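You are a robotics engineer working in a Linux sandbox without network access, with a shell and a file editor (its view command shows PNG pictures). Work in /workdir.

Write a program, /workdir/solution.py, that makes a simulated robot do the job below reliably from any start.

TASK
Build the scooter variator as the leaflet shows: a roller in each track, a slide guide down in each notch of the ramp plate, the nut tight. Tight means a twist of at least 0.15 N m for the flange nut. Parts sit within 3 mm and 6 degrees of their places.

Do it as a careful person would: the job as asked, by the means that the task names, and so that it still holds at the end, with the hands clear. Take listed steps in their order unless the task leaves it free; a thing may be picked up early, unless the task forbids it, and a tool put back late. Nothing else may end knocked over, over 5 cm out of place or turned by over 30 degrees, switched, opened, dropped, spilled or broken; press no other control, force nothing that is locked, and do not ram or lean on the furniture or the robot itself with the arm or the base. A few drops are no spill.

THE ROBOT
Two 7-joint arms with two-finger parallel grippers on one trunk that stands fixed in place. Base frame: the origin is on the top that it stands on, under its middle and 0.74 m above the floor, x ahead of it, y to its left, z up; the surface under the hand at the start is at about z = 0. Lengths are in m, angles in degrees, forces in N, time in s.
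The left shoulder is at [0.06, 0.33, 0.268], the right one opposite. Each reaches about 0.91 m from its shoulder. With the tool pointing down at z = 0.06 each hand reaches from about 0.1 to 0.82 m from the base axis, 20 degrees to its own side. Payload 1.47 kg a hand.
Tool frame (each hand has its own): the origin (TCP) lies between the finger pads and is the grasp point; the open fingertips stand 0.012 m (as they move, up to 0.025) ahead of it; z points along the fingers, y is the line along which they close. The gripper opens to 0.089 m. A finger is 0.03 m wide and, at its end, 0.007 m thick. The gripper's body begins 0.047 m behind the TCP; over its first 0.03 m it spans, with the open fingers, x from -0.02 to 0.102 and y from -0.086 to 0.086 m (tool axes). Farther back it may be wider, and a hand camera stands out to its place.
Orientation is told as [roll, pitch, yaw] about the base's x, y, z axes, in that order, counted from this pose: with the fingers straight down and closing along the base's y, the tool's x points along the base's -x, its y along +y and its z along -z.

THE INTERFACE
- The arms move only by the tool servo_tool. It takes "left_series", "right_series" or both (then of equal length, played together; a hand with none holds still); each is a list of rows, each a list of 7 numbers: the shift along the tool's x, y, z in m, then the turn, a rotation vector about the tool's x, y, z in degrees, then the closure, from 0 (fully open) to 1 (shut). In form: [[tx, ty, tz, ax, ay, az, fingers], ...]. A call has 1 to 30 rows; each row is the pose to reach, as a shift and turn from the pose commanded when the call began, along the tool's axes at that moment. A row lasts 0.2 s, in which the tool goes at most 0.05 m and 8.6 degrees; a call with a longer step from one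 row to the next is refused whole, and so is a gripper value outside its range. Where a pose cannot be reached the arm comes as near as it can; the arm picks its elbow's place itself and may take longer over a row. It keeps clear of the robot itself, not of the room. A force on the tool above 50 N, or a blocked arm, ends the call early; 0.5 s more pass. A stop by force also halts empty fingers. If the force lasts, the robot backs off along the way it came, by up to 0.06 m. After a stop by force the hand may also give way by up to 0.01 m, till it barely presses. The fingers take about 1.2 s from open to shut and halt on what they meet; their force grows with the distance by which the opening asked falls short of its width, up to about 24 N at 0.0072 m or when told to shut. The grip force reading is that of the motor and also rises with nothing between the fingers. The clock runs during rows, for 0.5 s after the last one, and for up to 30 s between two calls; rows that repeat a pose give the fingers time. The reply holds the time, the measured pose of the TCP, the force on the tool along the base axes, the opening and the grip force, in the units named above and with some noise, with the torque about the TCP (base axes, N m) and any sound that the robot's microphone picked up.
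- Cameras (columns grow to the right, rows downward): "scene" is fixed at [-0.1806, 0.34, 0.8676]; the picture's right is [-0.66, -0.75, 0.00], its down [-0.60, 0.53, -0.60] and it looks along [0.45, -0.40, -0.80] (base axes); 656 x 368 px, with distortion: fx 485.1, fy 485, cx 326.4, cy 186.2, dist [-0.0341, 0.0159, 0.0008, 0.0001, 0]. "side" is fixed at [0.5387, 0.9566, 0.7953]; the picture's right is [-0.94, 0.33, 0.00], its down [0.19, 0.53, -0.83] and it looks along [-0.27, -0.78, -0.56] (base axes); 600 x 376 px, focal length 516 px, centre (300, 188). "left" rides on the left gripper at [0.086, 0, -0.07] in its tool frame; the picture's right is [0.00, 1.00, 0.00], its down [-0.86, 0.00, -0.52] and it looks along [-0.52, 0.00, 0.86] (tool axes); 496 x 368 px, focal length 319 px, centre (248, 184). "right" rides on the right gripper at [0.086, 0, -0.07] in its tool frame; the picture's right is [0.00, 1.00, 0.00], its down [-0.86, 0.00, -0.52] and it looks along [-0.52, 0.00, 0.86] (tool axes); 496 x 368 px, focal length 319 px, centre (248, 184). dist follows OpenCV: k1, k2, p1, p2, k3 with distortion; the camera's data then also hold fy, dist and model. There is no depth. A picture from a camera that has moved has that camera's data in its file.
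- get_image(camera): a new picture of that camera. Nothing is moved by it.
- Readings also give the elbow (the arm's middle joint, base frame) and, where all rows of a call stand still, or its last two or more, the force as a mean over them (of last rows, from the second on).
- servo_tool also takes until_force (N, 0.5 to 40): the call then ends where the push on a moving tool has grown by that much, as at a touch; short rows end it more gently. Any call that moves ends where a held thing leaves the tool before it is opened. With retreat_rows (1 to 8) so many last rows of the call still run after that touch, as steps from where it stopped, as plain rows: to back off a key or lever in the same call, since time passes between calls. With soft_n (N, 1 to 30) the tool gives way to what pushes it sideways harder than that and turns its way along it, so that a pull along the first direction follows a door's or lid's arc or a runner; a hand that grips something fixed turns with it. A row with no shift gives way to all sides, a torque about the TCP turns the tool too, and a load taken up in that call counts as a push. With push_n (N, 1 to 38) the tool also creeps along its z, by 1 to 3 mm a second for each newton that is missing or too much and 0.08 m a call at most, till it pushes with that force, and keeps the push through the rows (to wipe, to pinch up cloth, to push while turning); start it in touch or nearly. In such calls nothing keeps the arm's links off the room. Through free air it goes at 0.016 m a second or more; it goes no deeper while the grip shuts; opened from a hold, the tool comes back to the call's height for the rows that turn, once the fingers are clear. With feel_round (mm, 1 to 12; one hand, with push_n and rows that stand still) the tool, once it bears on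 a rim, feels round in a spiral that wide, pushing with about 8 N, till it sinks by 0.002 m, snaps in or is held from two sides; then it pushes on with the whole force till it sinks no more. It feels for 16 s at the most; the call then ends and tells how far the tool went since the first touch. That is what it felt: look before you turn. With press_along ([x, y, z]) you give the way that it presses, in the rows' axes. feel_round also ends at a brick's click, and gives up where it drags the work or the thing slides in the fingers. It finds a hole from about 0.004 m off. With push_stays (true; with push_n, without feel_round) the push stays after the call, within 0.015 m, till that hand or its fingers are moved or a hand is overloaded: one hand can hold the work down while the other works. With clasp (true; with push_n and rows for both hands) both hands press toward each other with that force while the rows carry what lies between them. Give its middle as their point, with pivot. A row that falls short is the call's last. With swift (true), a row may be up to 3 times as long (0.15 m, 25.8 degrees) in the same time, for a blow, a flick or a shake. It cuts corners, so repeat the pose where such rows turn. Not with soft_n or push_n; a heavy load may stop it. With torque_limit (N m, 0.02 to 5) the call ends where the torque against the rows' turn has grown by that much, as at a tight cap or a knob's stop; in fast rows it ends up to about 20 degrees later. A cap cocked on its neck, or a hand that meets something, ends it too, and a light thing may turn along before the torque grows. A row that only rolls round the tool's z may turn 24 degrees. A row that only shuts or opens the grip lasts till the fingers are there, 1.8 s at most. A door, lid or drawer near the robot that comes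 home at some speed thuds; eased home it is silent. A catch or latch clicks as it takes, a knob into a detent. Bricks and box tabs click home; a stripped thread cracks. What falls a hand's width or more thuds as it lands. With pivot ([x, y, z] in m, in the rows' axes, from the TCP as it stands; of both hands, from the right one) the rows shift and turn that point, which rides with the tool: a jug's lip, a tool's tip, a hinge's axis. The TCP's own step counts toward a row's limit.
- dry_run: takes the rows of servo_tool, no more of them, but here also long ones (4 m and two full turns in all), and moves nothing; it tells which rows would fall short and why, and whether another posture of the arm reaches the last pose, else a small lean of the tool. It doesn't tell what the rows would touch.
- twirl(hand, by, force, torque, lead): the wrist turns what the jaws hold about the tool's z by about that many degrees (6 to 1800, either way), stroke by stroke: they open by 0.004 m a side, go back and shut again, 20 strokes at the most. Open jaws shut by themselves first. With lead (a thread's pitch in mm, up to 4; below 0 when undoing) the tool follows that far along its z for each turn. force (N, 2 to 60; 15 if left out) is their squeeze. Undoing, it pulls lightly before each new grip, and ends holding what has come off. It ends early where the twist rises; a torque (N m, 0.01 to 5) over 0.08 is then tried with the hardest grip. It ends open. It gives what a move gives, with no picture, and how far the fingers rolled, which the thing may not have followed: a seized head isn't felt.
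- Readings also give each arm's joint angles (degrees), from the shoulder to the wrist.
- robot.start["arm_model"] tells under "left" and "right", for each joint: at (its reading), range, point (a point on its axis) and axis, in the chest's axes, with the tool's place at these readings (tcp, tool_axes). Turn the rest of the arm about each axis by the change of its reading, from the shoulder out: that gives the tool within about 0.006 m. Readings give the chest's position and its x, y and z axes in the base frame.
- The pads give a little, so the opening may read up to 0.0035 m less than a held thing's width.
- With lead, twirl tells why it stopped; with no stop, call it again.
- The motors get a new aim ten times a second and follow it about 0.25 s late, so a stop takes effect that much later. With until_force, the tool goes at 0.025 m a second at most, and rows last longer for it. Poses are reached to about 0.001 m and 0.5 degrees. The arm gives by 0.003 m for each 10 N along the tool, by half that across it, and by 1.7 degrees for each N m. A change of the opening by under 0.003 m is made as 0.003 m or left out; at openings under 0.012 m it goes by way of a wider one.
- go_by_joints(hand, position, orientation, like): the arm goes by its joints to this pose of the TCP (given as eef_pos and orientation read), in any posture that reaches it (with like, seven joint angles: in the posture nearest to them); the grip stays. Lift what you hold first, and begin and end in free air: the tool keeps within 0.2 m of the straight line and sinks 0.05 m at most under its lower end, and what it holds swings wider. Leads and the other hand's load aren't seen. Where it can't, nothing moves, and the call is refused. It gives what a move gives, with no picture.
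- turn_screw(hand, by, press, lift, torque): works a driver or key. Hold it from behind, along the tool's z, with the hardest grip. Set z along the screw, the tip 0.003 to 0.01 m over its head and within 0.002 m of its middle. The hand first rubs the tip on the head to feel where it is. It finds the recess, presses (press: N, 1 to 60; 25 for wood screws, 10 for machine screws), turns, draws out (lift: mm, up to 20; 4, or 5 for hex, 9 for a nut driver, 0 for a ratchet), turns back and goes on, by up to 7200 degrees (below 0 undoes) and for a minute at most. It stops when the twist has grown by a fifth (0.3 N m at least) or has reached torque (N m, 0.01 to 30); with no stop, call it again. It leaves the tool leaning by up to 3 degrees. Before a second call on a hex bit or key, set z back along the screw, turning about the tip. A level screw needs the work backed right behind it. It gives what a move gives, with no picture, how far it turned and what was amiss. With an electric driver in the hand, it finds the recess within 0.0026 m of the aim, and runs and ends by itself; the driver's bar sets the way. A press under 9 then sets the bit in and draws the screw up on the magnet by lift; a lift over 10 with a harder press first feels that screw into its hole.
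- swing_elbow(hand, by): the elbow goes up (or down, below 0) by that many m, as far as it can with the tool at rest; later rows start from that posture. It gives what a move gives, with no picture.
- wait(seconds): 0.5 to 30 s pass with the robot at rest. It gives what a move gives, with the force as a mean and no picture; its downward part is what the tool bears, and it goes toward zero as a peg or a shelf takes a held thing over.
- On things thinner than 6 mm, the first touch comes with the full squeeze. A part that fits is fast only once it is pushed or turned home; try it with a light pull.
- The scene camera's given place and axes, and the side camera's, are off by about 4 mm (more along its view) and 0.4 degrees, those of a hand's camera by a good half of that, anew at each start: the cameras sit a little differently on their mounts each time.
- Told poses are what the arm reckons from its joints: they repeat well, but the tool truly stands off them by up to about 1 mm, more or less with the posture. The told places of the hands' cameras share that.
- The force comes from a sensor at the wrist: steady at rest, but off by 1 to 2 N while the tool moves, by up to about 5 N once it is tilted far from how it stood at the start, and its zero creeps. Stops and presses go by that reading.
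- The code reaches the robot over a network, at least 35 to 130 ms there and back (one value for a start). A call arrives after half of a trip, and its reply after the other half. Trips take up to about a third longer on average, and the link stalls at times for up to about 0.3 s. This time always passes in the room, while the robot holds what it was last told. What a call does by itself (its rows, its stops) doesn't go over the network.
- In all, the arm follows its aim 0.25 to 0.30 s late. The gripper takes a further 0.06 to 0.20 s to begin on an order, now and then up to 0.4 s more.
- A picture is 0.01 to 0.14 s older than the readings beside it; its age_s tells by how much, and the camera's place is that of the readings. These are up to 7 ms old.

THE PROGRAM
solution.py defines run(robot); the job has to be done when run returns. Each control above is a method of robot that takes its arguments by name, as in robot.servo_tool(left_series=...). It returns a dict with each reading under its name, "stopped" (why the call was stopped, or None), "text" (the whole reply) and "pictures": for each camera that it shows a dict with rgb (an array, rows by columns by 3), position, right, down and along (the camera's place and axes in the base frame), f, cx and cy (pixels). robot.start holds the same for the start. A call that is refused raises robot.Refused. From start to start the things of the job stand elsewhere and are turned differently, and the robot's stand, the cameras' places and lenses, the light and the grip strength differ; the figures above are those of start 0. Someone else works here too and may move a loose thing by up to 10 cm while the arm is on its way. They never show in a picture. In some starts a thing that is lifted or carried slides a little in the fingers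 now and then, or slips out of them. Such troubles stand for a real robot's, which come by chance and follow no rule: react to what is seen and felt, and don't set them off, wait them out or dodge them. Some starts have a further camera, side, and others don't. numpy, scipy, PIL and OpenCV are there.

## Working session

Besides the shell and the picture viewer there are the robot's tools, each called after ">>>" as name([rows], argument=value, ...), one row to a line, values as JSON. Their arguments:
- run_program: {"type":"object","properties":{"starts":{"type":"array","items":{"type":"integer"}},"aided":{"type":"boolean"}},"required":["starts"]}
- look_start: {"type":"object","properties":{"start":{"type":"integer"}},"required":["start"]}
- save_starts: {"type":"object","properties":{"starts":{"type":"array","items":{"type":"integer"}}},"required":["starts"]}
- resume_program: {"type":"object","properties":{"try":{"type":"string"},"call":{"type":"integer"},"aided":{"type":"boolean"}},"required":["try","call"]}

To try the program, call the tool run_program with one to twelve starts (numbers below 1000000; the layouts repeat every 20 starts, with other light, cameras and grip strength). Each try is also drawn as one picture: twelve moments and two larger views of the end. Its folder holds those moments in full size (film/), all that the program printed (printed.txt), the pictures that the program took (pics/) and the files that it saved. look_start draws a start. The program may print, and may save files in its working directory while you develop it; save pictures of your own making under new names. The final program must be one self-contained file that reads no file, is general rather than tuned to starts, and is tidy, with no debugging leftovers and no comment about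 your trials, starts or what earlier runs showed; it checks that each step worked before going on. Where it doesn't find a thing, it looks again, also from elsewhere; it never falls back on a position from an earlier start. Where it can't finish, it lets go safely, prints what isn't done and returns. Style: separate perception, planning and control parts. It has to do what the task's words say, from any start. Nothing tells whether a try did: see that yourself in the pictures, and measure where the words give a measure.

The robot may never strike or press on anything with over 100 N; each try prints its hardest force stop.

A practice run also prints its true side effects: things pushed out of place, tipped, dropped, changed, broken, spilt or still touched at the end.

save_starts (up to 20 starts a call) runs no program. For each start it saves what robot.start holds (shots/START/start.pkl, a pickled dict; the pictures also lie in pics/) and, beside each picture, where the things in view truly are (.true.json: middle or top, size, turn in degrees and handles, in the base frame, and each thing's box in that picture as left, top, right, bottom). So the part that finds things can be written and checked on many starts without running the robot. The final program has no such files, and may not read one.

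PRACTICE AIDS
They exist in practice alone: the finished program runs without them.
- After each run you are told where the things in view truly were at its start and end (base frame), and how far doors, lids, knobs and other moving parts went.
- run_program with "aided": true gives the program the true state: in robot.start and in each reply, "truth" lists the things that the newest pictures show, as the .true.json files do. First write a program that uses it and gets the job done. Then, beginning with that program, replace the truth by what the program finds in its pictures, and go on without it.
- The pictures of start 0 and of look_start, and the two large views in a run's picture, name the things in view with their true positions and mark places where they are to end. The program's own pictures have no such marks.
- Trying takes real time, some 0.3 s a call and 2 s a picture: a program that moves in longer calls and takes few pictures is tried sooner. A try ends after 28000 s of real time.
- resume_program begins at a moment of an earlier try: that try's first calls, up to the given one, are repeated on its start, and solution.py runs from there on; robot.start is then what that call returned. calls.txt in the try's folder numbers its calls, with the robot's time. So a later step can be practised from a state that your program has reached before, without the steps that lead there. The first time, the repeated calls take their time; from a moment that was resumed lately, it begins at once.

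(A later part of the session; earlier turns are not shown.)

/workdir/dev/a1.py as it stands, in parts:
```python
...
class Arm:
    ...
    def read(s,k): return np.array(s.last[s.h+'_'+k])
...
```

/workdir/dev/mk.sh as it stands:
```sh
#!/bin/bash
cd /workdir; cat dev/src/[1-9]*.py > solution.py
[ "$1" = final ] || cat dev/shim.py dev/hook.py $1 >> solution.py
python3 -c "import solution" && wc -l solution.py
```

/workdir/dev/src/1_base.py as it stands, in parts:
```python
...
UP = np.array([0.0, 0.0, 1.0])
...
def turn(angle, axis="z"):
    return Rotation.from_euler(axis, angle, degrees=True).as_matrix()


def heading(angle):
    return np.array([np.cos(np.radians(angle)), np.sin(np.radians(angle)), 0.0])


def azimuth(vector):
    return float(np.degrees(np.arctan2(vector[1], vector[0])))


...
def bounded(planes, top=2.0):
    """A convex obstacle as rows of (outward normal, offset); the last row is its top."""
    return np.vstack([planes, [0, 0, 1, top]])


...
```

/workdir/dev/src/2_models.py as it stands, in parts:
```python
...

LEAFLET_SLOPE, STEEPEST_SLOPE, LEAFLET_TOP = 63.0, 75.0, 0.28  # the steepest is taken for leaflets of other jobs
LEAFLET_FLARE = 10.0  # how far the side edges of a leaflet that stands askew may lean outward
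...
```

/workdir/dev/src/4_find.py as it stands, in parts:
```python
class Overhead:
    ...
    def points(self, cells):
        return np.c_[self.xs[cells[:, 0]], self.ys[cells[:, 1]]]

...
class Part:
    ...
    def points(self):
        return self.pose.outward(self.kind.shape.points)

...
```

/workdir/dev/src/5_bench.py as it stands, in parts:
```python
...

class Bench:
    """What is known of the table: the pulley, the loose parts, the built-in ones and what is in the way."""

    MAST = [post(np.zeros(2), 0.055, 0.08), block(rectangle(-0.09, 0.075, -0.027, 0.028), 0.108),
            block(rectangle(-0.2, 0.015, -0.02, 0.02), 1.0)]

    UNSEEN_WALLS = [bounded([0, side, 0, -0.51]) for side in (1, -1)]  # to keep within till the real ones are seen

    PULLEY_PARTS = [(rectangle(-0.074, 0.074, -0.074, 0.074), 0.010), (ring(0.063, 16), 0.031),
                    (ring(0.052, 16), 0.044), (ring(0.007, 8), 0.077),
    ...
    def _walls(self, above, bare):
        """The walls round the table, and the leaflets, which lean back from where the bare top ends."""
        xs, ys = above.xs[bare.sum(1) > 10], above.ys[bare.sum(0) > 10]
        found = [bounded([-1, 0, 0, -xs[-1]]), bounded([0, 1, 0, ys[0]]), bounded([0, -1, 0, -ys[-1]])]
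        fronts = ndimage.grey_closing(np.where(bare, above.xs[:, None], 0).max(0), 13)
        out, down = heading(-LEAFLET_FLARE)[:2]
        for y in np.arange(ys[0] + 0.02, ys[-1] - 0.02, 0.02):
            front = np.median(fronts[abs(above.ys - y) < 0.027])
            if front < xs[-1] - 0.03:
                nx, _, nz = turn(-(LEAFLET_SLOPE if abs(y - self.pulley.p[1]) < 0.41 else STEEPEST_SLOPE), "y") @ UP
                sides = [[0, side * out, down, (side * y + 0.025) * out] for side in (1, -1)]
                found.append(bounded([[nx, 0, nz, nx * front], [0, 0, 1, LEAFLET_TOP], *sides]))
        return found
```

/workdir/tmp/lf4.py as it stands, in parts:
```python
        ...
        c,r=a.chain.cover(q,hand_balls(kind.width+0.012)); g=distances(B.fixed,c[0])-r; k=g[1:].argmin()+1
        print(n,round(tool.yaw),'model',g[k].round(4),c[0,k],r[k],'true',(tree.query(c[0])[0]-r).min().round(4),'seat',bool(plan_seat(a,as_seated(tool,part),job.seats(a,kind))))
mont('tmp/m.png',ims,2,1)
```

View /workdir/tmp/m.png

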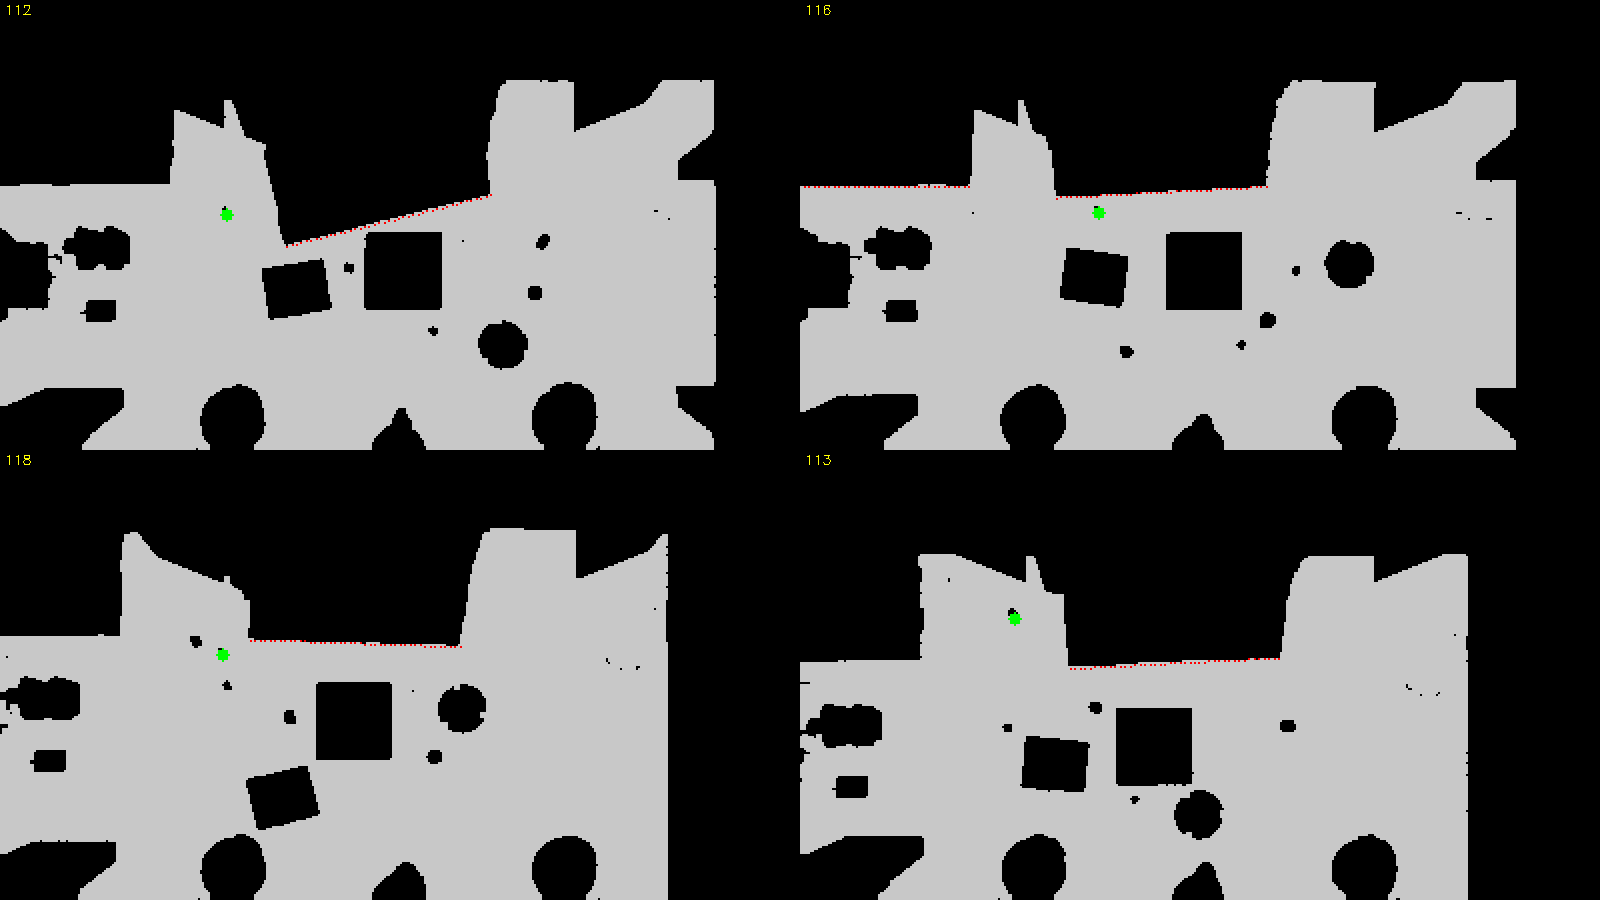

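```bash
cd /workdir && python3 - <<'E'
f='dev/src/2_models.py'; s=open(f).read()
a=s.index('LEAFLET_SLOPE'); b=s.index('RIBS =')
s=s[:a]+'''LEAFLET_WIDTH, LEAFLET_TOP = 0.42, 0.28
LEAFLET_SLOPE, STEEPEST_SLOPE = 62.5, 75.0  # the steepest is taken for leaflets of other jobs
'''+s[b:]
open(f,'w').write(s)
f='dev/src/5_bench.py'; s=open(f).read()
a=s.index('        out, down = heading(-LEAFLET_FLARE)')
s=s[:a]+'''        ahead = abs(above.ys - self.pulley.p[1]) < LEAFLET_WIDTH
        right, left = leaflet_edge(fronts[ahead], above.ys[ahead])
        found.append(wedge(right, left, LEAFLET_SLOPE))
        for y in np.arange(ys[0] + 0.02, ys[-1] - 0.02, 0.02):
            front = np.median(fronts[abs(above.ys - y) < 0.027])
            if front < xs[-1] - 0.03 and not right[1] < y < left[1]:
                found.append(wedge((front, y - 0.013), (front, y + 0.013), STEEPEST_SLOPE))
        return found
'''
s=s.replace('''class Bench:
''','''def leaflet_edge(xs, ys):
    """The right and left end of the straightest stretch, as wide as the leaflet, of the bare top's far border."""
    windows = abs(ys - ys[:, None]) < LEAFLET_WIDTH / 2 + 0.002
    stretches = []
    for slope, i in itertools.product(np.arange(-0.5, 0.51, 0.02), range(0, len(ys), 10)):
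        on_line = abs(xs - xs[i] - slope * (ys - ys[i])) < 0.007
        stretches.append(on_line & windows[(windows & on_line).sum(1).argmax()])
    best = max(stretches, key=np.sum)
    ends = ys[best][[0, -1]]
    return np.c_[np.polyval(np.polyfit(ys[best], xs[best], 1), ends), ends]


def wedge(right, left, slope):
    """A leaflet as an obstacle: it leans back at this slope from the line between these two points on the table."""
    yaw = azimuth(np.subtract(left, right))
    along, face = heading(yaw), turn(yaw - 90) @ turn(-slope, "y") @ UP
    return bounded([[*face, face[:2] @ right], [*UP, LEAFLET_TOP],
                    [*along, along[:2] @ left + 0.012], [*-along, 0.012 - along[:2] @ right]])


class Bench:
''')
open(f,'w').write(s)
E
grep -n "^def azimuth" -A3 dev/src/1_base.py; grep -n "^def heading" -A3 dev/src/1_base.py; time python3 dev/leafeval.py; (OMP_NUM_THREADS=1 python3 tmp/lf2.py 0 > tmp/lf0.txt 2>&1 &  OMP_NUM_THREADS=1 python3 tmp/lf2.py 1 > tmp/lf1.txt 2>&1; wait); cat tmp/lf0.txt tmp/lf1.txt
```

```text
37:def azimuth(vector):
38-    return float(np.degrees(np.arctan2(vector[1], vector[0])))
39-
40-
33:def heading(angle):
34-    return np.array([np.cos(np.radians(angle)), np.sin(np.radians(angle)), 0.0])
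35-
36-
100 -90.0 sticks out by (mm) low/mid/high [2, -1, -4] [ 0.469 -0.225  0.   ]
101 -90.0 sticks out by (mm) low/mid/high [5, 5, 5] [0.499 0.07  0.   ]
102 -90.0 sticks out by (mm) low/mid/high [2, 2, 2] [0.474 0.095 0.   ]
103 -96.0 sticks out by (mm) low/mid/high [-1, -3, -4] [ 0.49  -0.306  0.   ]
104 -90.0 sticks out by (mm) low/mid/high [-1, -4, -7] [ 0.43  -0.128  0.   ]
105 -90.0 sticks out by (mm) low/mid/high [-2, -4, -4] [ 0.528 -0.22   0.   ]
106 -88.0 sticks out by (mm) low/mid/high [-1, -4, -7] [0.497 0.207 0.   ]
107 -93.0 sticks out by (mm) low/mid/high [-1, -4, -8] [ 0.512 -0.268  0.   ]
108 -89.0 sticks out by (mm) low/mid/high [2, 0, -4] [ 0.534 -0.31   0.   ]
109 -90.0 sticks out by (mm) low/mid/high [0, -3, -5] [0.53  0.078 0.   ]
110 -90.0 sticks out by (mm) low/mid/high [0, -4, -7] [ 0.532 -0.291  0.   ]
111 -90.0 sticks out by (mm) low/mid/high [1, -1, -4] [ 0.528 -0.22   0.   ]
112 -76.0 sticks out by (mm) low/mid/high [1, -1, -2] [0.407 0.225 0.   ]
113 -87.0 sticks out by (mm) low/mid/high [1, -2, -5] [0.462 0.26  0.   ]
114 -94.0 sticks out by (mm) low/mid/high [0, -3, -6] [ 0.505 -0.232  0.   ]
115 -86.0 sticks out by (mm) low/mid/high [0, -3, -6] [ 0.511 -0.257  0.   ]
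116 -87.0 sticks out by (mm) low/mid/high [-1, -4, -8] [0.504 0.287 0.   ]
117 -87.0 sticks out by (mm) low/mid/high [0, -3, -6] [0.511 0.203 0.   ]
118 -92.0 sticks out by (mm) low/mid/high [0, -2, -5] [ 0.505 -0.121  0.   ]
119 -99.0 sticks out by (mm) low/mid/high [9, 8, 8] [0.461 0.077 0.   ]
100 sl:142 ro:121 ro:122 ro*:104 ro:119 ro:120 ro:141 pl:142 gu:72 gu:117 gu:64 nu:41
102 sl*:68 ro:143 ro:125 ro:126 ro:84 ro:92 ro:100 pl:62 gu:58 gu*:148 gu:148 nu:61
104 sl:16 ro:121 ro:109 ro:61 ro:97 ro:149 ro:94 pl*:81 gu*:93 gu:152 gu:90 nu:42
106 sl*:126 ro:37 ro:24 ro:104 ro:64 ro:109 ro:82 pl:123 gu:91 gu*:33 gu:122 nu:125
108 sl:161 ro:161 ro:128 ro:130 ro:122 ro:131 ro:165 pl*:89 gu:57 gu:31 gu:153 nu:148
110 sl:153 ro:117 ro:144 ro:132 ro:131 ro:122 ro:167 pl:117 gu:137 gu:17 gu:46 nu:147
112 sl:90 ro:37 ro:100 ro:59 ro:66 ro:102 ro:87 pl:92 gu:46 gu:32 gu:50 nu:82
114 sl:102 ro:144 ro*:95 ro:151 ro:151 ro:160 ro:156 pl:89 gu:126 gu:33 gu:45 nu:137
116 sl:143 ro:90 ro:109 ro:133 ro:118 ro:118 ro:116 pl:117 guh:26 gu:136 gu:144 nu:137
118 sl:138 ro*:130 ro*:98 ro*:151 roller:NOGRASP[0.164 0.269 0.016] lean 1 ro*:93 ro:114 pl:90 gu:96 gu:29 gu:21 nu:119
101 sl:31 ro:79 ro:109 ro:77 ro:90 ro:105 ro:93 pl*:101 gu:127 gu:104 gu:126 nu:45
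103 sl*:135 ro:161 ro:140 ro*:99 ro:117 ro:117 ro:155 pl:118 gu:131 gu:62 guh:110 nu:136
105 sl:109 ro*:123 ro:129 ro:128 ro:113 ro:158 ro:164 pl:149 gu:22 gu:29 gu:87 nu:146
107 sl:150 ro*:129 ro:154 ro:195 ro:124 ro:122 ro:157 pl:104 gu:92 gu:35 gu:60 nu:117
109 sl:173 ro:105 ro:98 ro:131 ro:109 ro:131 ro:153 pl*:81 gu:51 gu:153 gu:26 nu:24
111 sl:38 ro:117 ro:111 ro:154 ro:110 ro:128 ro:161 pl:122 gu:22 gu:151 gu:130 nu:146
113 sl:58 ro:125 ro:116 ro*:48 ro*:112 ro*:46 ro:156 pl:142 slide guide:NOGRASP[0.561 0.368 0.009] lean 0 gu:66 gu:144 nu:99
115 sl:145 ro:80 ro:103 ro:85 ro:97 ro:137 ro:100 pl*:48 gu:70 gu:66 slide guide:NOGRASP[0.124 0.005 0.009] lean 0 nu:77
117 sl:172 ro:55 ro:63 ro:113 ro:70 ro:105 ro:111 pl:144 gu:24 gu:145 gu:57 nu:143
119 sl:124 ro:124 ro:80 ro:80 ro:96 ro:100 ro:101 pl*:50 gu:59 gu:31 gu:102 nu:119
real	0m35.511s
user	0m35.768s
sys	0m1.761s
```

```bash
cd /workdir && sed -i 's/for n,p in .*/for n,p in ((101,(.21,.08)),(102,(.421,-.099)),(119,(.442,.152)),(113,(.561,.368))):/; /LEAFLET_SLOPE,LEAFLET_FLARE=/d' tmp/lf4.py && sed -i "s/'seat',bool(plan_seat(a,as_seated(tool,part),job.seats(a,kind))))/'ob',B.fixed[int(np.argmin([distances([o],c[0,k]) for o in B.fixed]))][:4].round(3).tolist())/" tmp/lf4.py && python3 tmp/lf4.py
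```

```text
101 -211 model 0.056 [0.171  0.1451 0.2827] 0.1 true 0.2101 ob [[0.0, -1.0, 0.0, 0.02], [1.0, -0.0, 0.0, 0.015], [0.0, 1.0, 0.0, 0.02], [-1.0, -0.0, 0.0, 0.2]]
101 -31 model 0.0559 [0.1709 0.1452 0.2827] 0.1 true 0.254 ob [[0.0, -1.0, 0.0, 0.02], [1.0, -0.0, 0.0, 0.015], [0.0, 1.0, 0.0, 0.02], [-1.0, -0.0, 0.0, 0.2]]
102 69 model 0.0168 [ 0.4658 -0.1161  0.0893] 0.03 true 0.0214 ob [[-0.887, -0.001, 0.462, -0.419], [0.0, 0.0, 1.0, 0.28], [-0.001, 1.0, 0.0, 0.092], [0.001, -1.0, -0.0, 0.336]]
102 -111 model 0.0168 [ 0.4658 -0.1161  0.0893] 0.03 true 0.0214 ob [[-0.887, -0.001, 0.462, -0.419], [0.0, 0.0, 1.0, 0.28], [-0.001, 1.0, 0.0, 0.092], [0.001, -1.0, -0.0, 0.336]]
119 2 model 0.026 [0.4437 0.104  0.0892] 0.03 true 0.0367 ob [[-0.877, 0.13, 0.462, -0.391], [0.0, 0.0, 1.0, 0.28], [0.146, 0.989, 0.0, 0.134], [-0.146, -0.989, -0.0, 0.295]]
119 -178 model 0.026 [0.4437 0.104  0.0892] 0.03 true 0.0367 ob [[-0.877, 0.13, 0.462, -0.391], [0.0, 0.0, 1.0, 0.28], [0.146, 0.989, 0.0, 0.134], [-0.146, -0.989, -0.0, 0.295]]
113 -228 model -0.0189 [0.6185 0.3041 0.114 ] 0.034 true 0.0391 ob [[-0.966, 0.0, 0.259, -0.483], [0.0, 0.0, 1.0, 0.28], [0.0, 1.0, 0.0, 0.289], [-0.0, -1.0, -0.0, -0.239]]
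113 -48 model -0.0125 [0.4852 0.3623 0.2829] 0.1 true 0.0329 ob [[-0.966, 0.0, 0.259, -0.483], [0.0, 0.0, 1.0, 0.28], [0.0, 1.0, 0.0, 0.289], [-0.0, -1.0, -0.0, -0.239]]
```

View /workdir/tmp/m.png

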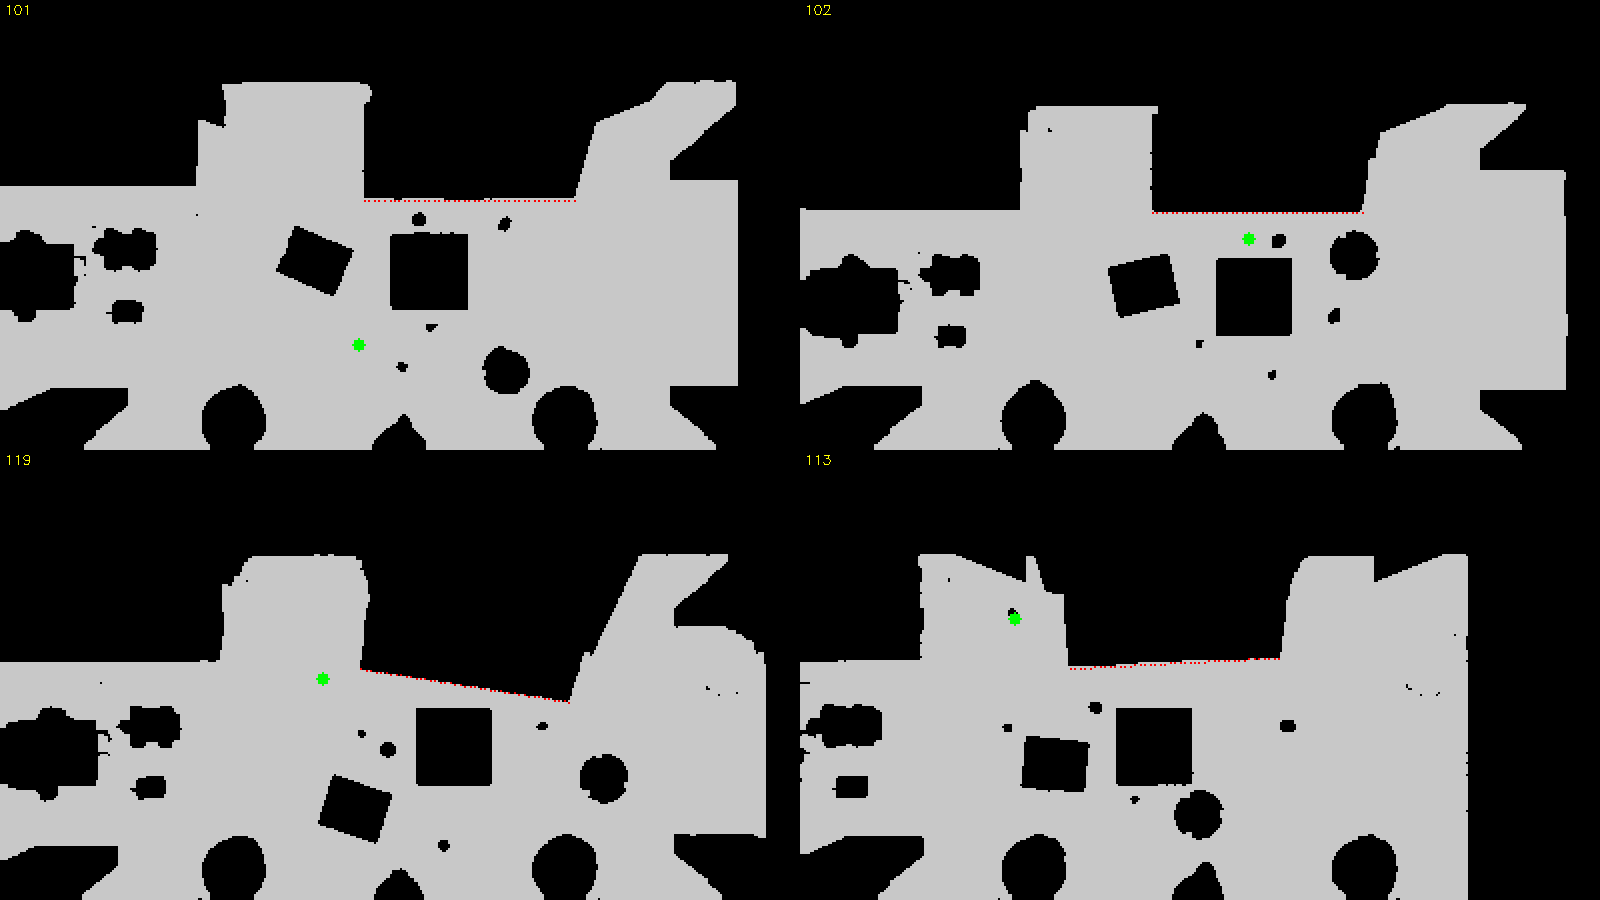

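```bash
cd /workdir && python3 - <<'E'
f='dev/src/5_bench.py'; s=open(f).read()
a=s.index('def leaflet_edge'); b=s.index('def wedge')
s=s[:a]+'''def leaflet_edge(border):
    """The right and left end of the longest straight stretch of these points that is no wider than the leaflet."""
    xs, ys = border[np.argsort(border[:, 1])].T
    stretches = []
    for slope, i in itertools.product(np.arange(-0.5, 0.51, 0.02), range(0, len(ys), 7)):
        on_line = np.flatnonzero(abs(xs - xs[i] - slope * (ys - ys[i])) < 0.007)
        stops = np.searchsorted(ys[on_line], ys[on_line] + LEAFLET_WIDTH + 0.01)
        begin = np.argmax(stops - np.arange(len(stops)))
        stretches.append(on_line[begin:stops[begin]])
    best = max(stretches, key=len)
    ends = ys[best[[0, -1]]]
    return np.c_[np.polyval(np.polyfit(ys[best], xs[best], 1), ends), ends]


'''+s[b:]
a=s.index('        fronts = ndimage.grey_closing')
s=s[:a]+'''        border = above.points(np.argwhere(bare[:-1] & ~bare[1:]))
        right, left = leaflet_edge(border[abs(border[:, 1] - self.pulley.p[1]) < LEAFLET_WIDTH])
        found.append(wedge(right, left, LEAFLET_SLOPE))
        fronts = ndimage.grey_closing(np.where(bare, above.xs[:, None], 0).max(0), 13)
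        for y in np.arange(ys[0] + 0.02, ys[-1] - 0.02, 0.02):
            front = np.median(fronts[abs(above.ys - y) < 0.027])
            if front < xs[-1] - 0.03 and not right[1] - 0.025 < y < left[1] + 0.025:
                found.append(wedge((front, y - 0.013), (front, y + 0.013), STEEPEST_SLOPE))
        return found
'''
open(f,'w').write(s)
E
python3 dev/leafeval.py; (OMP_NUM_THREADS=1 python3 tmp/lf2.py 0 > tmp/lf0.txt 2>&1 &  OMP_NUM_THREADS=1 python3 tmp/lf2.py 1 > tmp/lf1.txt 2>&1; wait); cat tmp/lf0.txt tmp/lf1.txt
```

```text
100 -90.0 sticks out by (mm) low/mid/high [1, -1, -4] [ 0.469 -0.225  0.   ]
101 -90.0 sticks out by (mm) low/mid/high [0, -3, -6] [ 0.499 -0.35   0.   ]
102 -90.0 sticks out by (mm) low/mid/high [-2, -5, -8] [ 0.474 -0.325  0.   ]
103 -96.0 sticks out by (mm) low/mid/high [-1, -5, -8] [0.534 0.112 0.   ]
104 -90.0 sticks out by (mm) low/mid/high [-1, -4, -7] [0.43  0.112 0.   ]
105 -90.0 sticks out by (mm) low/mid/high [-2, -5, -9] [ 0.528 -0.22   0.   ]
106 -88.0 sticks out by (mm) low/mid/high [-1, -4, -7] [0.497 0.207 0.   ]
107 -93.0 sticks out by (mm) low/mid/high [-1, -4, -8] [ 0.512 -0.268  0.   ]
108 -89.0 sticks out by (mm) low/mid/high [2, 0, -4] [ 0.534 -0.31   0.   ]
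109 -90.0 sticks out by (mm) low/mid/high [-1, -4, -7] [ 0.53  -0.342  0.   ]
110 -90.0 sticks out by (mm) low/mid/high [-2, -5, -8] [ 0.532 -0.291  0.   ]
111 -90.0 sticks out by (mm) low/mid/high [0, -2, -5] [ 0.528 -0.22   0.   ]
112 -76.0 sticks out by (mm) low/mid/high [0, -3, -6] [ 0.508 -0.182  0.   ]
113 -87.0 sticks out by (mm) low/mid/high [1, -2, -5] [0.462 0.26  0.   ]
114 -94.0 sticks out by (mm) low/mid/high [0, -3, -6] [ 0.505 -0.232  0.   ]
115 -86.0 sticks out by (mm) low/mid/high [0, -3, -6] [ 0.511 -0.257  0.   ]
116 -87.0 sticks out by (mm) low/mid/high [-1, -4, -8] [0.504 0.287 0.   ]
117 -87.0 sticks out by (mm) low/mid/high [0, -3, -6] [0.511 0.203 0.   ]
118 -92.0 sticks out by (mm) low/mid/high [0, -3, -6] [ 0.505 -0.121  0.   ]
119 -99.0 sticks out by (mm) low/mid/high [-1, -4, -7] [ 0.395 -0.338  0.   ]
100 sl:142 ro:121 ro:122 ro*:104 ro:119 ro:120 ro:141 pl:142 gu:72 gu:117 gu:64 nu:41
102 sl*:68 ro:143 ro:125 ro:126 ro:84 ro:92 ro:100 pl:62 gu:58 gu*:148 gu:148 nu:61
104 sl:16 ro:121 ro:109 ro:69 ro:71 ro:118 ro:73 pl*:60 gu*:93 gu:152 gu:90 nu:42
106 sl*:126 ro:35 ro:55 ro:104 ro:67 ro:78 ro:82 pl:123 gu:91 gu*:33 gu:122 nu:125
108 sl:161 ro:161 ro:128 ro:130 ro:122 ro:131 ro:165 pl*:89 gu:57 gu:31 gu:153 nu:148
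110 sl:153 ro:117 ro:144 ro:132 ro:131 ro:122 ro:167 pl:117 gu:137 gu:17 gu:46 nu:147
112 sl:90 ro:37 ro:100 ro:59 ro:66 ro:102 ro:87 pl:92 gu:46 gu:32 gu:50 nu:82
114 sl:102 ro:144 ro*:95 ro:151 ro:151 ro:160 ro:156 pl:89 gu:126 gu:21 gu:45 nu:137
116 sl:143 ro:90 ro:109 ro:133 ro:118 ro:118 ro:116 pl:117 guh:22 gu:136 gu:144 nu:137
118 sl:138 ro*:130 ro*:98 ro*:151 roller:NOGRASP[0.164 0.269 0.016] lean 1 ro*:93 ro:114 pl:90 gu:96 gu:29 gu:21 nu:119
101 sl:31 ro:79 ro:109 ro:77 ro:90 ro:105 ro:93 pl*:101 gu:127 gu:104 gu:126 nu:45
103 sl*:135 ro:161 ro:140 ro*:99 ro:117 ro:117 ro:155 pl:118 gu:131 gu:62 guh:110 nu:136
105 sl:109 ro*:123 ro:129 ro:128 ro:113 ro:158 ro:164 pl:149 gu:26 gu:29 gu:87 nu:146
107 sl:150 ro*:129 ro:154 ro:195 ro:124 ro:122 ro:157 pl:104 gu:92 gu:32 gu:60 nu:117
109 sl:173 ro:105 ro:98 ro:131 ro:109 ro:131 ro:153 pl*:81 gu:51 gu:153 gu:26 nu:48
111 sl:38 ro:117 ro:111 ro:154 ro:110 ro:128 ro:161 pl:122 gu:23 gu:151 gu:130 nu:146
113 sl:58 ro:125 ro:116 ro*:48 ro*:112 ro*:46 ro:156 pl:142 gu:24 gu:66 gu:144 nu:99
115 sl:145 ro:80 ro:103 ro:85 ro:97 ro:137 ro:100 pl*:48 gu:70 gu:66 slide guide:NOGRASP[0.124 0.005 0.009] lean 0 nu:77
117 sl:172 ro:55 ro:63 ro:113 ro:70 ro:105 ro:111 pl:144 gu:24 gu:145 gu:57 nu:143
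119 sl:124 ro:124 ro:80 ro:80 ro:96 ro:100 ro:101 pl*:50 gu:59 gu:31 gu:102 nu:119
```

```bash
cd /workdir && cat > dev/watch.py <<'E'
_run2=run
def run(robot):
    PARTS=('steel sleeve','roller weight','ramp plate','slide guide','flange nut')
    known=[]; n=[0]
    def note(o):
        for t in o.get('truth') or []:
            if t['name'] in PARTS: continue
            c=np.array(t['centre']); same=[k for k in known if k[0]==t['name']]
            k=min(same,key=lambda k:np.linalg.norm(k[1]-c),default=None)
            if k is None or np.linalg.norm(k[1]-c)>(0.03 if 'pad' in t['name'] else 0.2): known.append([t['name'],c])
            elif np.linalg.norm(k[1]-c)>0.0025:
                print('MOVED',t['name'],k[1],'->',c,'by picture',n[0]); k[1]=c
    note(robot.start)
    class R:
        def __getattr__(s,name):
            f=getattr(robot,name)
            if name!='get_image': return f
            def g(**k):
                o=f(**k); n[0]+=1; note(o); return o
            return g
    _run2(R())
    for c in robot.start['pictures']: note(robot.get_image(camera=c))
E
awk 'length>120' dev/src/*.py; dev/mk.sh dev/watch.py
```

```text
1896 solution.py
```

>>> run_program(starts=[119,52,56,64,66,73,79,90], aided=true)

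```text
start 119: the program ran to its end; ended at 1140 s after 597 calls; force stops 0; side effects: none; picture: runs/047_start119/film.png
truly, at the start (base frame, m): steel sleeve middle [0.107, -0.089, 0.021], turned -12.0 degrees; roller weight middle [0.169, 0.139, 0.016], turned -18.0 degrees; roller weight middle [0.155, 0.097, 0.016], turned -18.0 degrees; roller weight middle [0.141, 0.055, 0.016], turned -18.0 degrees; roller weight middle [0.223, 0.121, 0.016], turned 162.0 degrees; roller weight middle [0.209, 0.079, 0.016], turned 162.0 degrees; roller weight middle [0.196, 0.037, 0.016], turned 162.0 degrees; ramp plate middle [0.243, -0.41, 0.007], turned 133.0 degrees; slide guide middle [0.346, -0.285, 0.009], turned 34.0 degrees; slide guide middle [0.442, 0.152, 0.009], turned 2.0 degrees; slide guide middle [0.33, 0.073, 0.009], turned -29.0 degrees; flange nut middle [0.299, 0.022, 0.006], turned 90.0 degrees; leaflet middle [0.523, -0.146, 0.133], turned -99.0 degrees; roller board middle [0.182, 0.088, 0.004], turned -108.0 degrees; new brake pad middle [0.345, 0.456, 0.031], turned -90.0 degrees
truly, at the end (base frame, m): ramp plate middle [0.305, -0.109, 0.057], turned 60.0 degrees; slide guide middle [0.326, -0.074, 0.053], turned 59.0 degrees; slide guide middle [0.325, -0.145, 0.053], turned -61.0 degrees; slide guide middle [0.263, -0.11, 0.053], turned -180.0 degrees; flange nut middle [0.305, -0.11, 0.07], turned 59.0 degrees; pad stand middle [0.345, 0.48, 0.01], turned -90.0 degrees; pad pin middle [0.225, 0.496, 0.016], turned -88.0 degrees; pin rest middle [0.225, 0.494, 0.007], turned -90.0 degrees; leaflet middle [0.523, -0.146, 0.133], turned -99.0 degrees; leaflet middle [0.573, 0.57, 0.133], turned -90.0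 degrees; roller board middle [0.182, 0.088, 0.004], turned -108.0 degrees
Setback: stopped (left hand): the held thing left the tool; the commanded pose is now the measured one.
Setback: the slide guide isn't where it was seen.
Setback: stopped (left hand): the held thing left the tool; the commanded pose is now the measured one.
The variator is built and its nut is tight.

start 52: the program ran to its end; ended at 2074 s after 903 calls; force stops 0; side effects: none; picture: runs/047_start52/film.png
truly, at the start (base frame, m): steel sleeve middle [0.408, -0.286, 0.021], turned -77.0 degrees; roller weight middle [0.284, 0.243, 0.016], turned 10.0 degrees; roller weight middle [0.291, 0.2, 0.016], turned 10.0 degrees; roller weight middle [0.299, 0.156, 0.016], turned 10.0 degrees; roller weight middle [0.34, 0.253, 0.016], turned -170.0 degrees; roller weight middle [0.348, 0.209, 0.016], turned -170.0 degrees; roller weight middle [0.355, 0.166, 0.016], turned -170.0 degrees; ramp plate middle [0.208, -0.209, 0.007], turned 10.0 degrees; slide guide middle [0.237, -0.07, 0.009], turned 174.0 degrees; slide guide middle [0.361, 0.101, 0.009], turned 78.0 degrees; slide guide middle [0.469, 0.347, 0.009], turned -110.0 degrees; flange nut middle [0.312, -0.273, 0.006], turned 72.0 degrees; leaflet middle [0.551, 0.045, 0.133], turned -76.0 degrees; roller board middle [0.319, 0.205, 0.004], turned -80.0 degrees
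truly, at the end (base frame, m): steel sleeve middle [0.355, -0.01, 0.029], turned -129.0 degrees; roller weight middle [0.2, 0.026, 0.01], turned -30.0 degrees; roller weight middle [0.291, 0.2, 0.016], turned 10.0 degrees; roller weight middle [0.299, 0.156, 0.016], turned 10.0 degrees; roller weight middle [0.358, -0.174, 0.01], turned -180.0 degrees; roller weight middle [0.348, 0.209, 0.016], turned -170.0 degrees; roller weight middle [0.426, -0.275, 0.01], turned 120.0 degrees; ramp plate middle [0.208, -0.209, 0.007], turned 10.0 degrees; slide guide middle [0.237, -0.07, 0.009], turned 174.0 degrees; slide guide middle [0.361, 0.101, 0.009], turned 78.0 degrees; slide guide middle [0.469, 0.347, 0.009], turned -110.0 degrees; flange nut middle [0.312, -0.273, 0.006], turned 72.0 degrees; roller board middle [0.319, 0.205, 0.004], turned -80.0 degrees; new brake pad middle [0.395, 0.556, 0.031], turned -90.0 degrees; pad pin middle [0.275, 0.596, 0.016], turned -88.0 degrees; pad stand middle [0.395, 0.58, 0.01], turned -90.0 degrees
Setback: the roller doesn't go down into its place.
Setback: the roller doesn't go down into its place.
Setback: the roller doesn't go down into its place.
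Setback: the roller doesn't go down into its place.
Setback: the roller doesn't go down into its place.
Setback: the roller doesn't go down into its place.
Setback: the roller doesn't go down into its place.
Setback: the roller doesn't go down into its place.
Setback: the roller doesn't go down into its place.
Setback: the roller doesn't go down into its place.
Not done: 6 x roller, 1 x ramp plate, 3 x slide guide, 1 x flange nut.

start 56: the program ran to its end; ended at 792 s after 399 calls; force stops 0; side effects: none; picture: runs/047_start56/film.png
truly, at the start (base frame, m): steel sleeve middle [0.194, 0.146, 0.021], turned 73.0 degrees; roller weight middle [0.321, 0.258, 0.016], turned -8.0 degrees; roller weight middle [0.315, 0.214, 0.016], turned -8.0 degrees; roller weight middle [0.308, 0.171, 0.016], turned -8.0 degrees; roller weight middle [0.378, 0.249, 0.016], turned 172.0 degrees; roller weight middle [0.371, 0.206, 0.016], turned 172.0 degrees; roller weight middle [0.365, 0.162, 0.016], turned 172.0 degrees; ramp plate middle [0.371, -0.301, 0.007], turned -130.0 degrees; slide guide middle [0.355, -0.193, 0.009], turned -101.0 degrees; slide guide middle [0.475, 0.202, 0.009], turned 101.0 degrees; slide guide middle [0.209, -0.085, 0.009], turned 152.0 degrees; flange nut middle [0.259, -0.137, 0.006], turned 79.0 degrees; leaflet middle [0.611, 0.082, 0.133], turned -87.0 degrees; new brake pad middle [0.395, 0.556, 0.031], turned -90.0 degrees; roller board middle [0.343, 0.21, 0.004], turned -98.0 degrees; pad stand middle [0.395, 0.58, 0.01], turned -90.0 degrees
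truly, at the end (base frame, m): ramp plate middle [0.355, -0.01, 0.057], turned -60.0 degrees; slide guide middle [0.376, -0.046, 0.053], turned -61.0 degrees; slide guide middle [0.376, 0.026, 0.053], turned 60.0 degrees; slide guide middle [0.313, -0.01, 0.053], turned -180.0 degrees; flange nut middle [0.355, -0.01, 0.07], turned 139.0 degrees; roller board middle [0.343, 0.21, 0.004], turned -98.0 degrees; new brake pad middle [0.395, 0.556, 0.031], turned -90.0 degrees; pad pin middle [0.275, 0.596, 0.016], turned -88.0 degrees; pad stand middle [0.395, 0.58, 0.01], turned -90.0 degrees; new brake pad middle [0.395, 0.604, 0.031], turned 90.0 degrees; pin rest middle [0.275, 0.594, 0.007], turned -90.0 degrees
Setback: the sleeve isn't where it was seen.
The variator is built and its nut is tight.

start 64: the program ran to its end; ended at 881 s after 471 calls; force stops 0; side effects: none; picture: runs/047_start64/film.png
truly, at the start (base frame, m): steel sleeve middle [0.394, -0.19, 0.021], turned -148.0 degrees; roller weight middle [0.281, 0.17, 0.016], turned -4.0 degrees; roller weight middle [0.278, 0.126, 0.016], turned -4.0 degrees; roller weight middle [0.275, 0.083, 0.016], turned -4.0 degrees; roller weight middle [0.339, 0.166, 0.016], turned 176.0 degrees; roller weight middle [0.336, 0.122, 0.016], turned 176.0 degrees; roller weight middle [0.332, 0.079, 0.016], turned 176.0 degrees; ramp plate middle [0.193, -0.283, 0.007], turned -77.0 degrees; slide guide middle [0.22, 0.005, 0.009], turned 177.0 degrees; slide guide middle [0.176, 0.239, 0.009], turned 0.0 degrees; slide guide middle [0.32, -0.007, 0.009], turned -131.0 degrees; flange nut middle [0.365, -0.1, 0.006], turned 16.0 degrees; leaflet middle [0.526, -0.098, 0.133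], turned -90.0 degrees; roller board middle [0.307, 0.124, 0.004], turned -94.0 degrees; new brake pad middle [0.295, 0.456, 0.031], turned -90.0 degrees; pad stand middle [0.295, 0.48, 0.01], turned -90.0 degrees
truly, at the end (base frame, m): ramp plate middle [0.255, -0.111, 0.057], turned 60.0 degrees; slide guide middle [0.276, -0.074, 0.053], turned 60.0 degrees; slide guide middle [0.213, -0.11, 0.053], turned 180.0 degrees; slide guide middle [0.276, -0.146, 0.053], turned -60.0 degrees; flange nut middle [0.255, -0.11, 0.07], turned 20.0 degrees; new brake pad middle [0.295, 0.456, 0.031], turned -90.0 degrees; new brake pad middle [0.295, 0.504, 0.031], turned 90.0 degrees; pad stand middle [0.295, 0.48, 0.01], turned -90.0 degrees; pad pin middle [0.175, 0.496, 0.016], turned -88.0 degrees; leaflet middle [0.523, 0.57, 0.133], turned -90.0 degrees; pin rest middle [0.175, 0.494, 0.007], turned -90.0 degrees; roller board middle [0.307, 0.124, 0.004], turned -94.0 degrees; leaflet middle [0.526, -0.098, 0.133], turned -90.0 degrees
Setback: the slide guide isn't where it was seen.
The variator is built and its nut is tight.

start 66: the program ran to its end; ended at 821 s after 428 calls; force stops 0; side effects: none; picture: runs/047_start66/film.png
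truly, at the start (base frame, m): steel sleeve middle [0.129, -0.1, 0.021], turned 58.0 degrees; roller weight middle [0.38, 0.272, 0.016], turned 10.0 degrees; roller weight middle [0.388, 0.229, 0.016], turned 10.0 degrees; roller weight middle [0.395, 0.185, 0.016], turned 10.0 degrees; roller weight middle [0.437, 0.282, 0.016], turned -170.0 degrees; roller weight middle [0.444, 0.238, 0.016], turned -170.0 degrees; roller weight middle [0.451, 0.195, 0.016], turned -170.0 degrees; ramp plate middle [0.32, -0.213, 0.007], turned -164.0 degrees; slide guide middle [0.378, 0.124, 0.009], turned -118.0 degrees; slide guide middle [0.269, 0.325, 0.009], turned 130.0 degrees; slide guide middle [0.158, 0.068, 0.009], turned -126.0 degrees; leaflet middle [0.601, 0.0, 0.133], turned -88.0 degrees; new brake pad middle [0.395, 0.606, 0.031], turned -90.0 degrees; pad stand middle [0.395, 0.63, 0.01], turned -90.0 degrees; new brake pad middle [0.395, 0.654, 0.031], turned 90.0 degrees; leaflet middle [0.623, 0.72, 0.133], turned -90.0 degrees
truly, at the end (base frame, m): ramp plate middle [0.355, 0.04, 0.057], turned 180.0 degrees; slide guide middle [0.376, 0.075, 0.053], turned 60.0 degrees; slide guide middle [0.313, 0.04, 0.053], turned 180.0 degrees; slide guide middle [0.376, 0.004, 0.053], turned -60.0 degrees; flange nut middle [0.355, 0.04, 0.07], turned 136.0 degrees; roller board middle [0.416, 0.234, 0.004], turned -80.0 degrees; new brake pad middle [0.395, 0.606, 0.031], turned -90.0 degrees; pad stand middle [0.395, 0.63, 0.01], turned -90.0 degrees; new brake pad middle [0.395, 0.654, 0.031], turned 90.0 degrees
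Setback: the flange nut slipped out of the fingers.
The variator is built and its nut is tight.

start 73: the program ran to its end; ended at 894 s after 495 calls; force stops 0; side effects: none; picture: runs/047_start73/film.png
truly, at the start (base frame, m): steel sleeve middle [0.381, 0.208, 0.021], turned -67.0 degrees; roller weight middle [0.245, 0.334, 0.016], turned -6.0 degrees; roller weight middle [0.241, 0.29, 0.016], turned -6.0 degrees; roller weight middle [0.236, 0.247, 0.016], turned -6.0 degrees; roller weight middle [0.302, 0.328, 0.016], turned 174.0 degrees; roller weight middle [0.298, 0.285, 0.016], turned 174.0 degrees; roller weight middle [0.293, 0.241, 0.016], turned 174.0 degrees; ramp plate middle [0.167, -0.001, 0.007], turned 32.0 degrees; slide guide middle [0.561, 0.368, 0.009], turned 132.0 degrees; slide guide middle [0.198, 0.128, 0.009], turned 21.0 degrees; slide guide middle [0.341, 0.381, 0.009], turned 25.0 degrees; flange nut middle [0.345, -0.177, 0.006], turned 30.0 degrees; leaflet middle [0.569, 0.055, 0.133], turned -87.0 degrees; new brake pad middle [0.345, 0.656, 0.031], turned -90.0 degrees; pad stand middle [0.345, 0.68, 0.01], turned -90.0 degrees; new brake pad middle [0.345, 0.704, 0.031], turned 90.0 degrees
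truly, at the end (base frame, m): ramp plate middle [0.305, 0.09, 0.057], turned 60.0 degrees; slide guide middle [0.326, 0.126, 0.053], turned 59.0 degrees; slide guide middle [0.326, 0.054, 0.053], turned -60.0 degrees; slide guide middle [0.263, 0.09, 0.053], turned 180.0 degrees; flange nut middle [0.305, 0.09, 0.07], turned 14.0 degrees; roller board middle [0.269, 0.288, 0.004], turned -96.0 degrees; new brake pad middle [0.345, 0.656, 0.031], turned -90.0 degrees; pad stand middle [0.345, 0.68, 0.01], turned -90.0 degrees
Setback: the sleeve slipped out of the fingers.
The variator is built and its nut is tight.

start 79: the program ran to its end; ended at 772 s after 406 calls; force stops 0; side effects: none; picture: runs/047_start79/film.png
truly, at the start (base frame, m): steel sleeve middle [0.107, -0.089, 0.021], turned -12.0 degrees; roller weight middle [0.169, 0.138, 0.016], turned -18.0 degrees; roller weight middle [0.155, 0.097, 0.016], turned -18.0 degrees; roller weight middle [0.141, 0.055, 0.016], turned -18.0 degrees; roller weight middle [0.223, 0.121, 0.016], turned 162.0 degrees; roller weight middle [0.209, 0.079, 0.016], turned 162.0 degrees; roller weight middle [0.196, 0.037, 0.016], turned 162.0 degrees; ramp plate middle [0.243, -0.41, 0.007], turned 133.0 degrees; slide guide middle [0.346, -0.285, 0.009], turned 34.0 degrees; slide guide middle [0.442, 0.152, 0.009], turned 2.0 degrees; slide guide middle [0.33, 0.072, 0.009], turned -29.0 degrees; flange nut middle [0.299, 0.022, 0.006], turned 90.0 degrees; leaflet middle [0.523, -0.146, 0.133], turned -99.0 degrees; new brake pad middle [0.345, 0.456, 0.031], turned -90.0 degrees; pad stand middle [0.345, 0.48, 0.01], turned -90.0 degrees; roller board middle [0.182, 0.088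, 0.004], turned -108.0 degrees
truly, at the end (base frame, m): ramp plate middle [0.304, -0.11, 0.057], turned 60.0 degrees; slide guide middle [0.326, -0.074, 0.053], turned 59.0 degrees; slide guide middle [0.326, -0.146, 0.053], turned -60.0 degrees; slide guide middle [0.263, -0.11, 0.053], turned -180.0 degrees; flange nut middle [0.305, -0.11, 0.07], turned 43.0 degrees; new brake pad middle [0.345, 0.456, 0.031], turned -90.0 degrees; new brake pad middle [0.345, 0.504, 0.031], turned 90.0 degrees; pad stand middle [0.345, 0.48, 0.01], turned -90.0 degrees; pad pin middle [0.225, 0.496, 0.016], turned -88.0 degrees; pin rest middle [0.225, 0.494, 0.007], turned -90.0 degrees; leaflet middle [0.523, -0.146, 0.133], turned -99.0 degrees; leaflet middle [0.574, 0.57, 0.133], turned -90.0 degrees; roller board middle [0.182, 0.088, 0.004], turned -108.0 degrees
Setback: the slide guide isn't where it was seen.
The variator is built and its nut is tight.

start 90: the program ran to its end; ended at 782 s after 389 calls; force stops 0; side effects: none; picture: runs/047_start90/film.png
truly, at the start (base frame, m): steel sleeve middle [0.155, -0.057, 0.021], turned 48.0 degrees; roller weight middle [0.288, 0.15, 0.016], turned 30.0 degrees; roller weight middle [0.311, 0.112, 0.016], turned 30.0 degrees; roller weight middle [0.333, 0.074, 0.016], turned 30.0 degrees; roller weight middle [0.338, 0.179, 0.016], turned -150.0 degrees; roller weight middle [0.36, 0.141, 0.016], turned -150.0 degrees; roller weight middle [0.382, 0.103, 0.016], turned -150.0 degrees; ramp plate middle [0.39, -0.336, 0.007], turned -74.0 degrees; slide guide middle [0.497, -0.149, 0.009], turned -68.0 degrees; slide guide middle [0.496, -0.046, 0.009], turned 175.0 degrees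; slide guide middle [0.369, 0.002, 0.009], turned -104.0 degrees; flange nut middle [0.286, -0.257, 0.006], turned 16.0 degrees; roller board middle [0.335, 0.127, 0.004], turned -60.0 degrees; new brake pad middle [0.395, 0.456, 0.031], turned -90.0 degrees; leaflet middle [0.628, -0.081, 0.133], turned -90.0 degrees; pad stand middle [0.395, 0.48, 0.01], turned -90.0 degrees
truly, at the end (base frame, m): ramp plate middle [0.355, -0.11, 0.057], turned -60.0 degrees; slide guide middle [0.376, -0.146, 0.053], turned -61.0 degrees; slide guide middle [0.313, -0.11, 0.053], turned -180.0 degrees; slide guide middle [0.376, -0.074, 0.053], turned 60.0 degrees; flange nut middle [0.355, -0.11, 0.07], turned -47.0 degrees; new brake pad middle [0.395, 0.456, 0.031], turned -90.0 degrees; pad pin middle [0.275, 0.496, 0.016], turned -88.0 degrees; new brake pad middle [0.395, 0.504, 0.031], turned 90.0 degrees; pad stand middle [0.395, 0.48, 0.01], turned -90.0 degrees; pin rest middle [0.275, 0.494, 0.007], turned -90.0 degrees; roller board middle [0.335, 0.127, 0.004], turned -60.0 degrees; leaflet middle [0.624, 0.57, 0.133], turned -90.0 degrees
Setback: the flange nut isn't where it was seen.
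The variator is built and its nut is tight.
```

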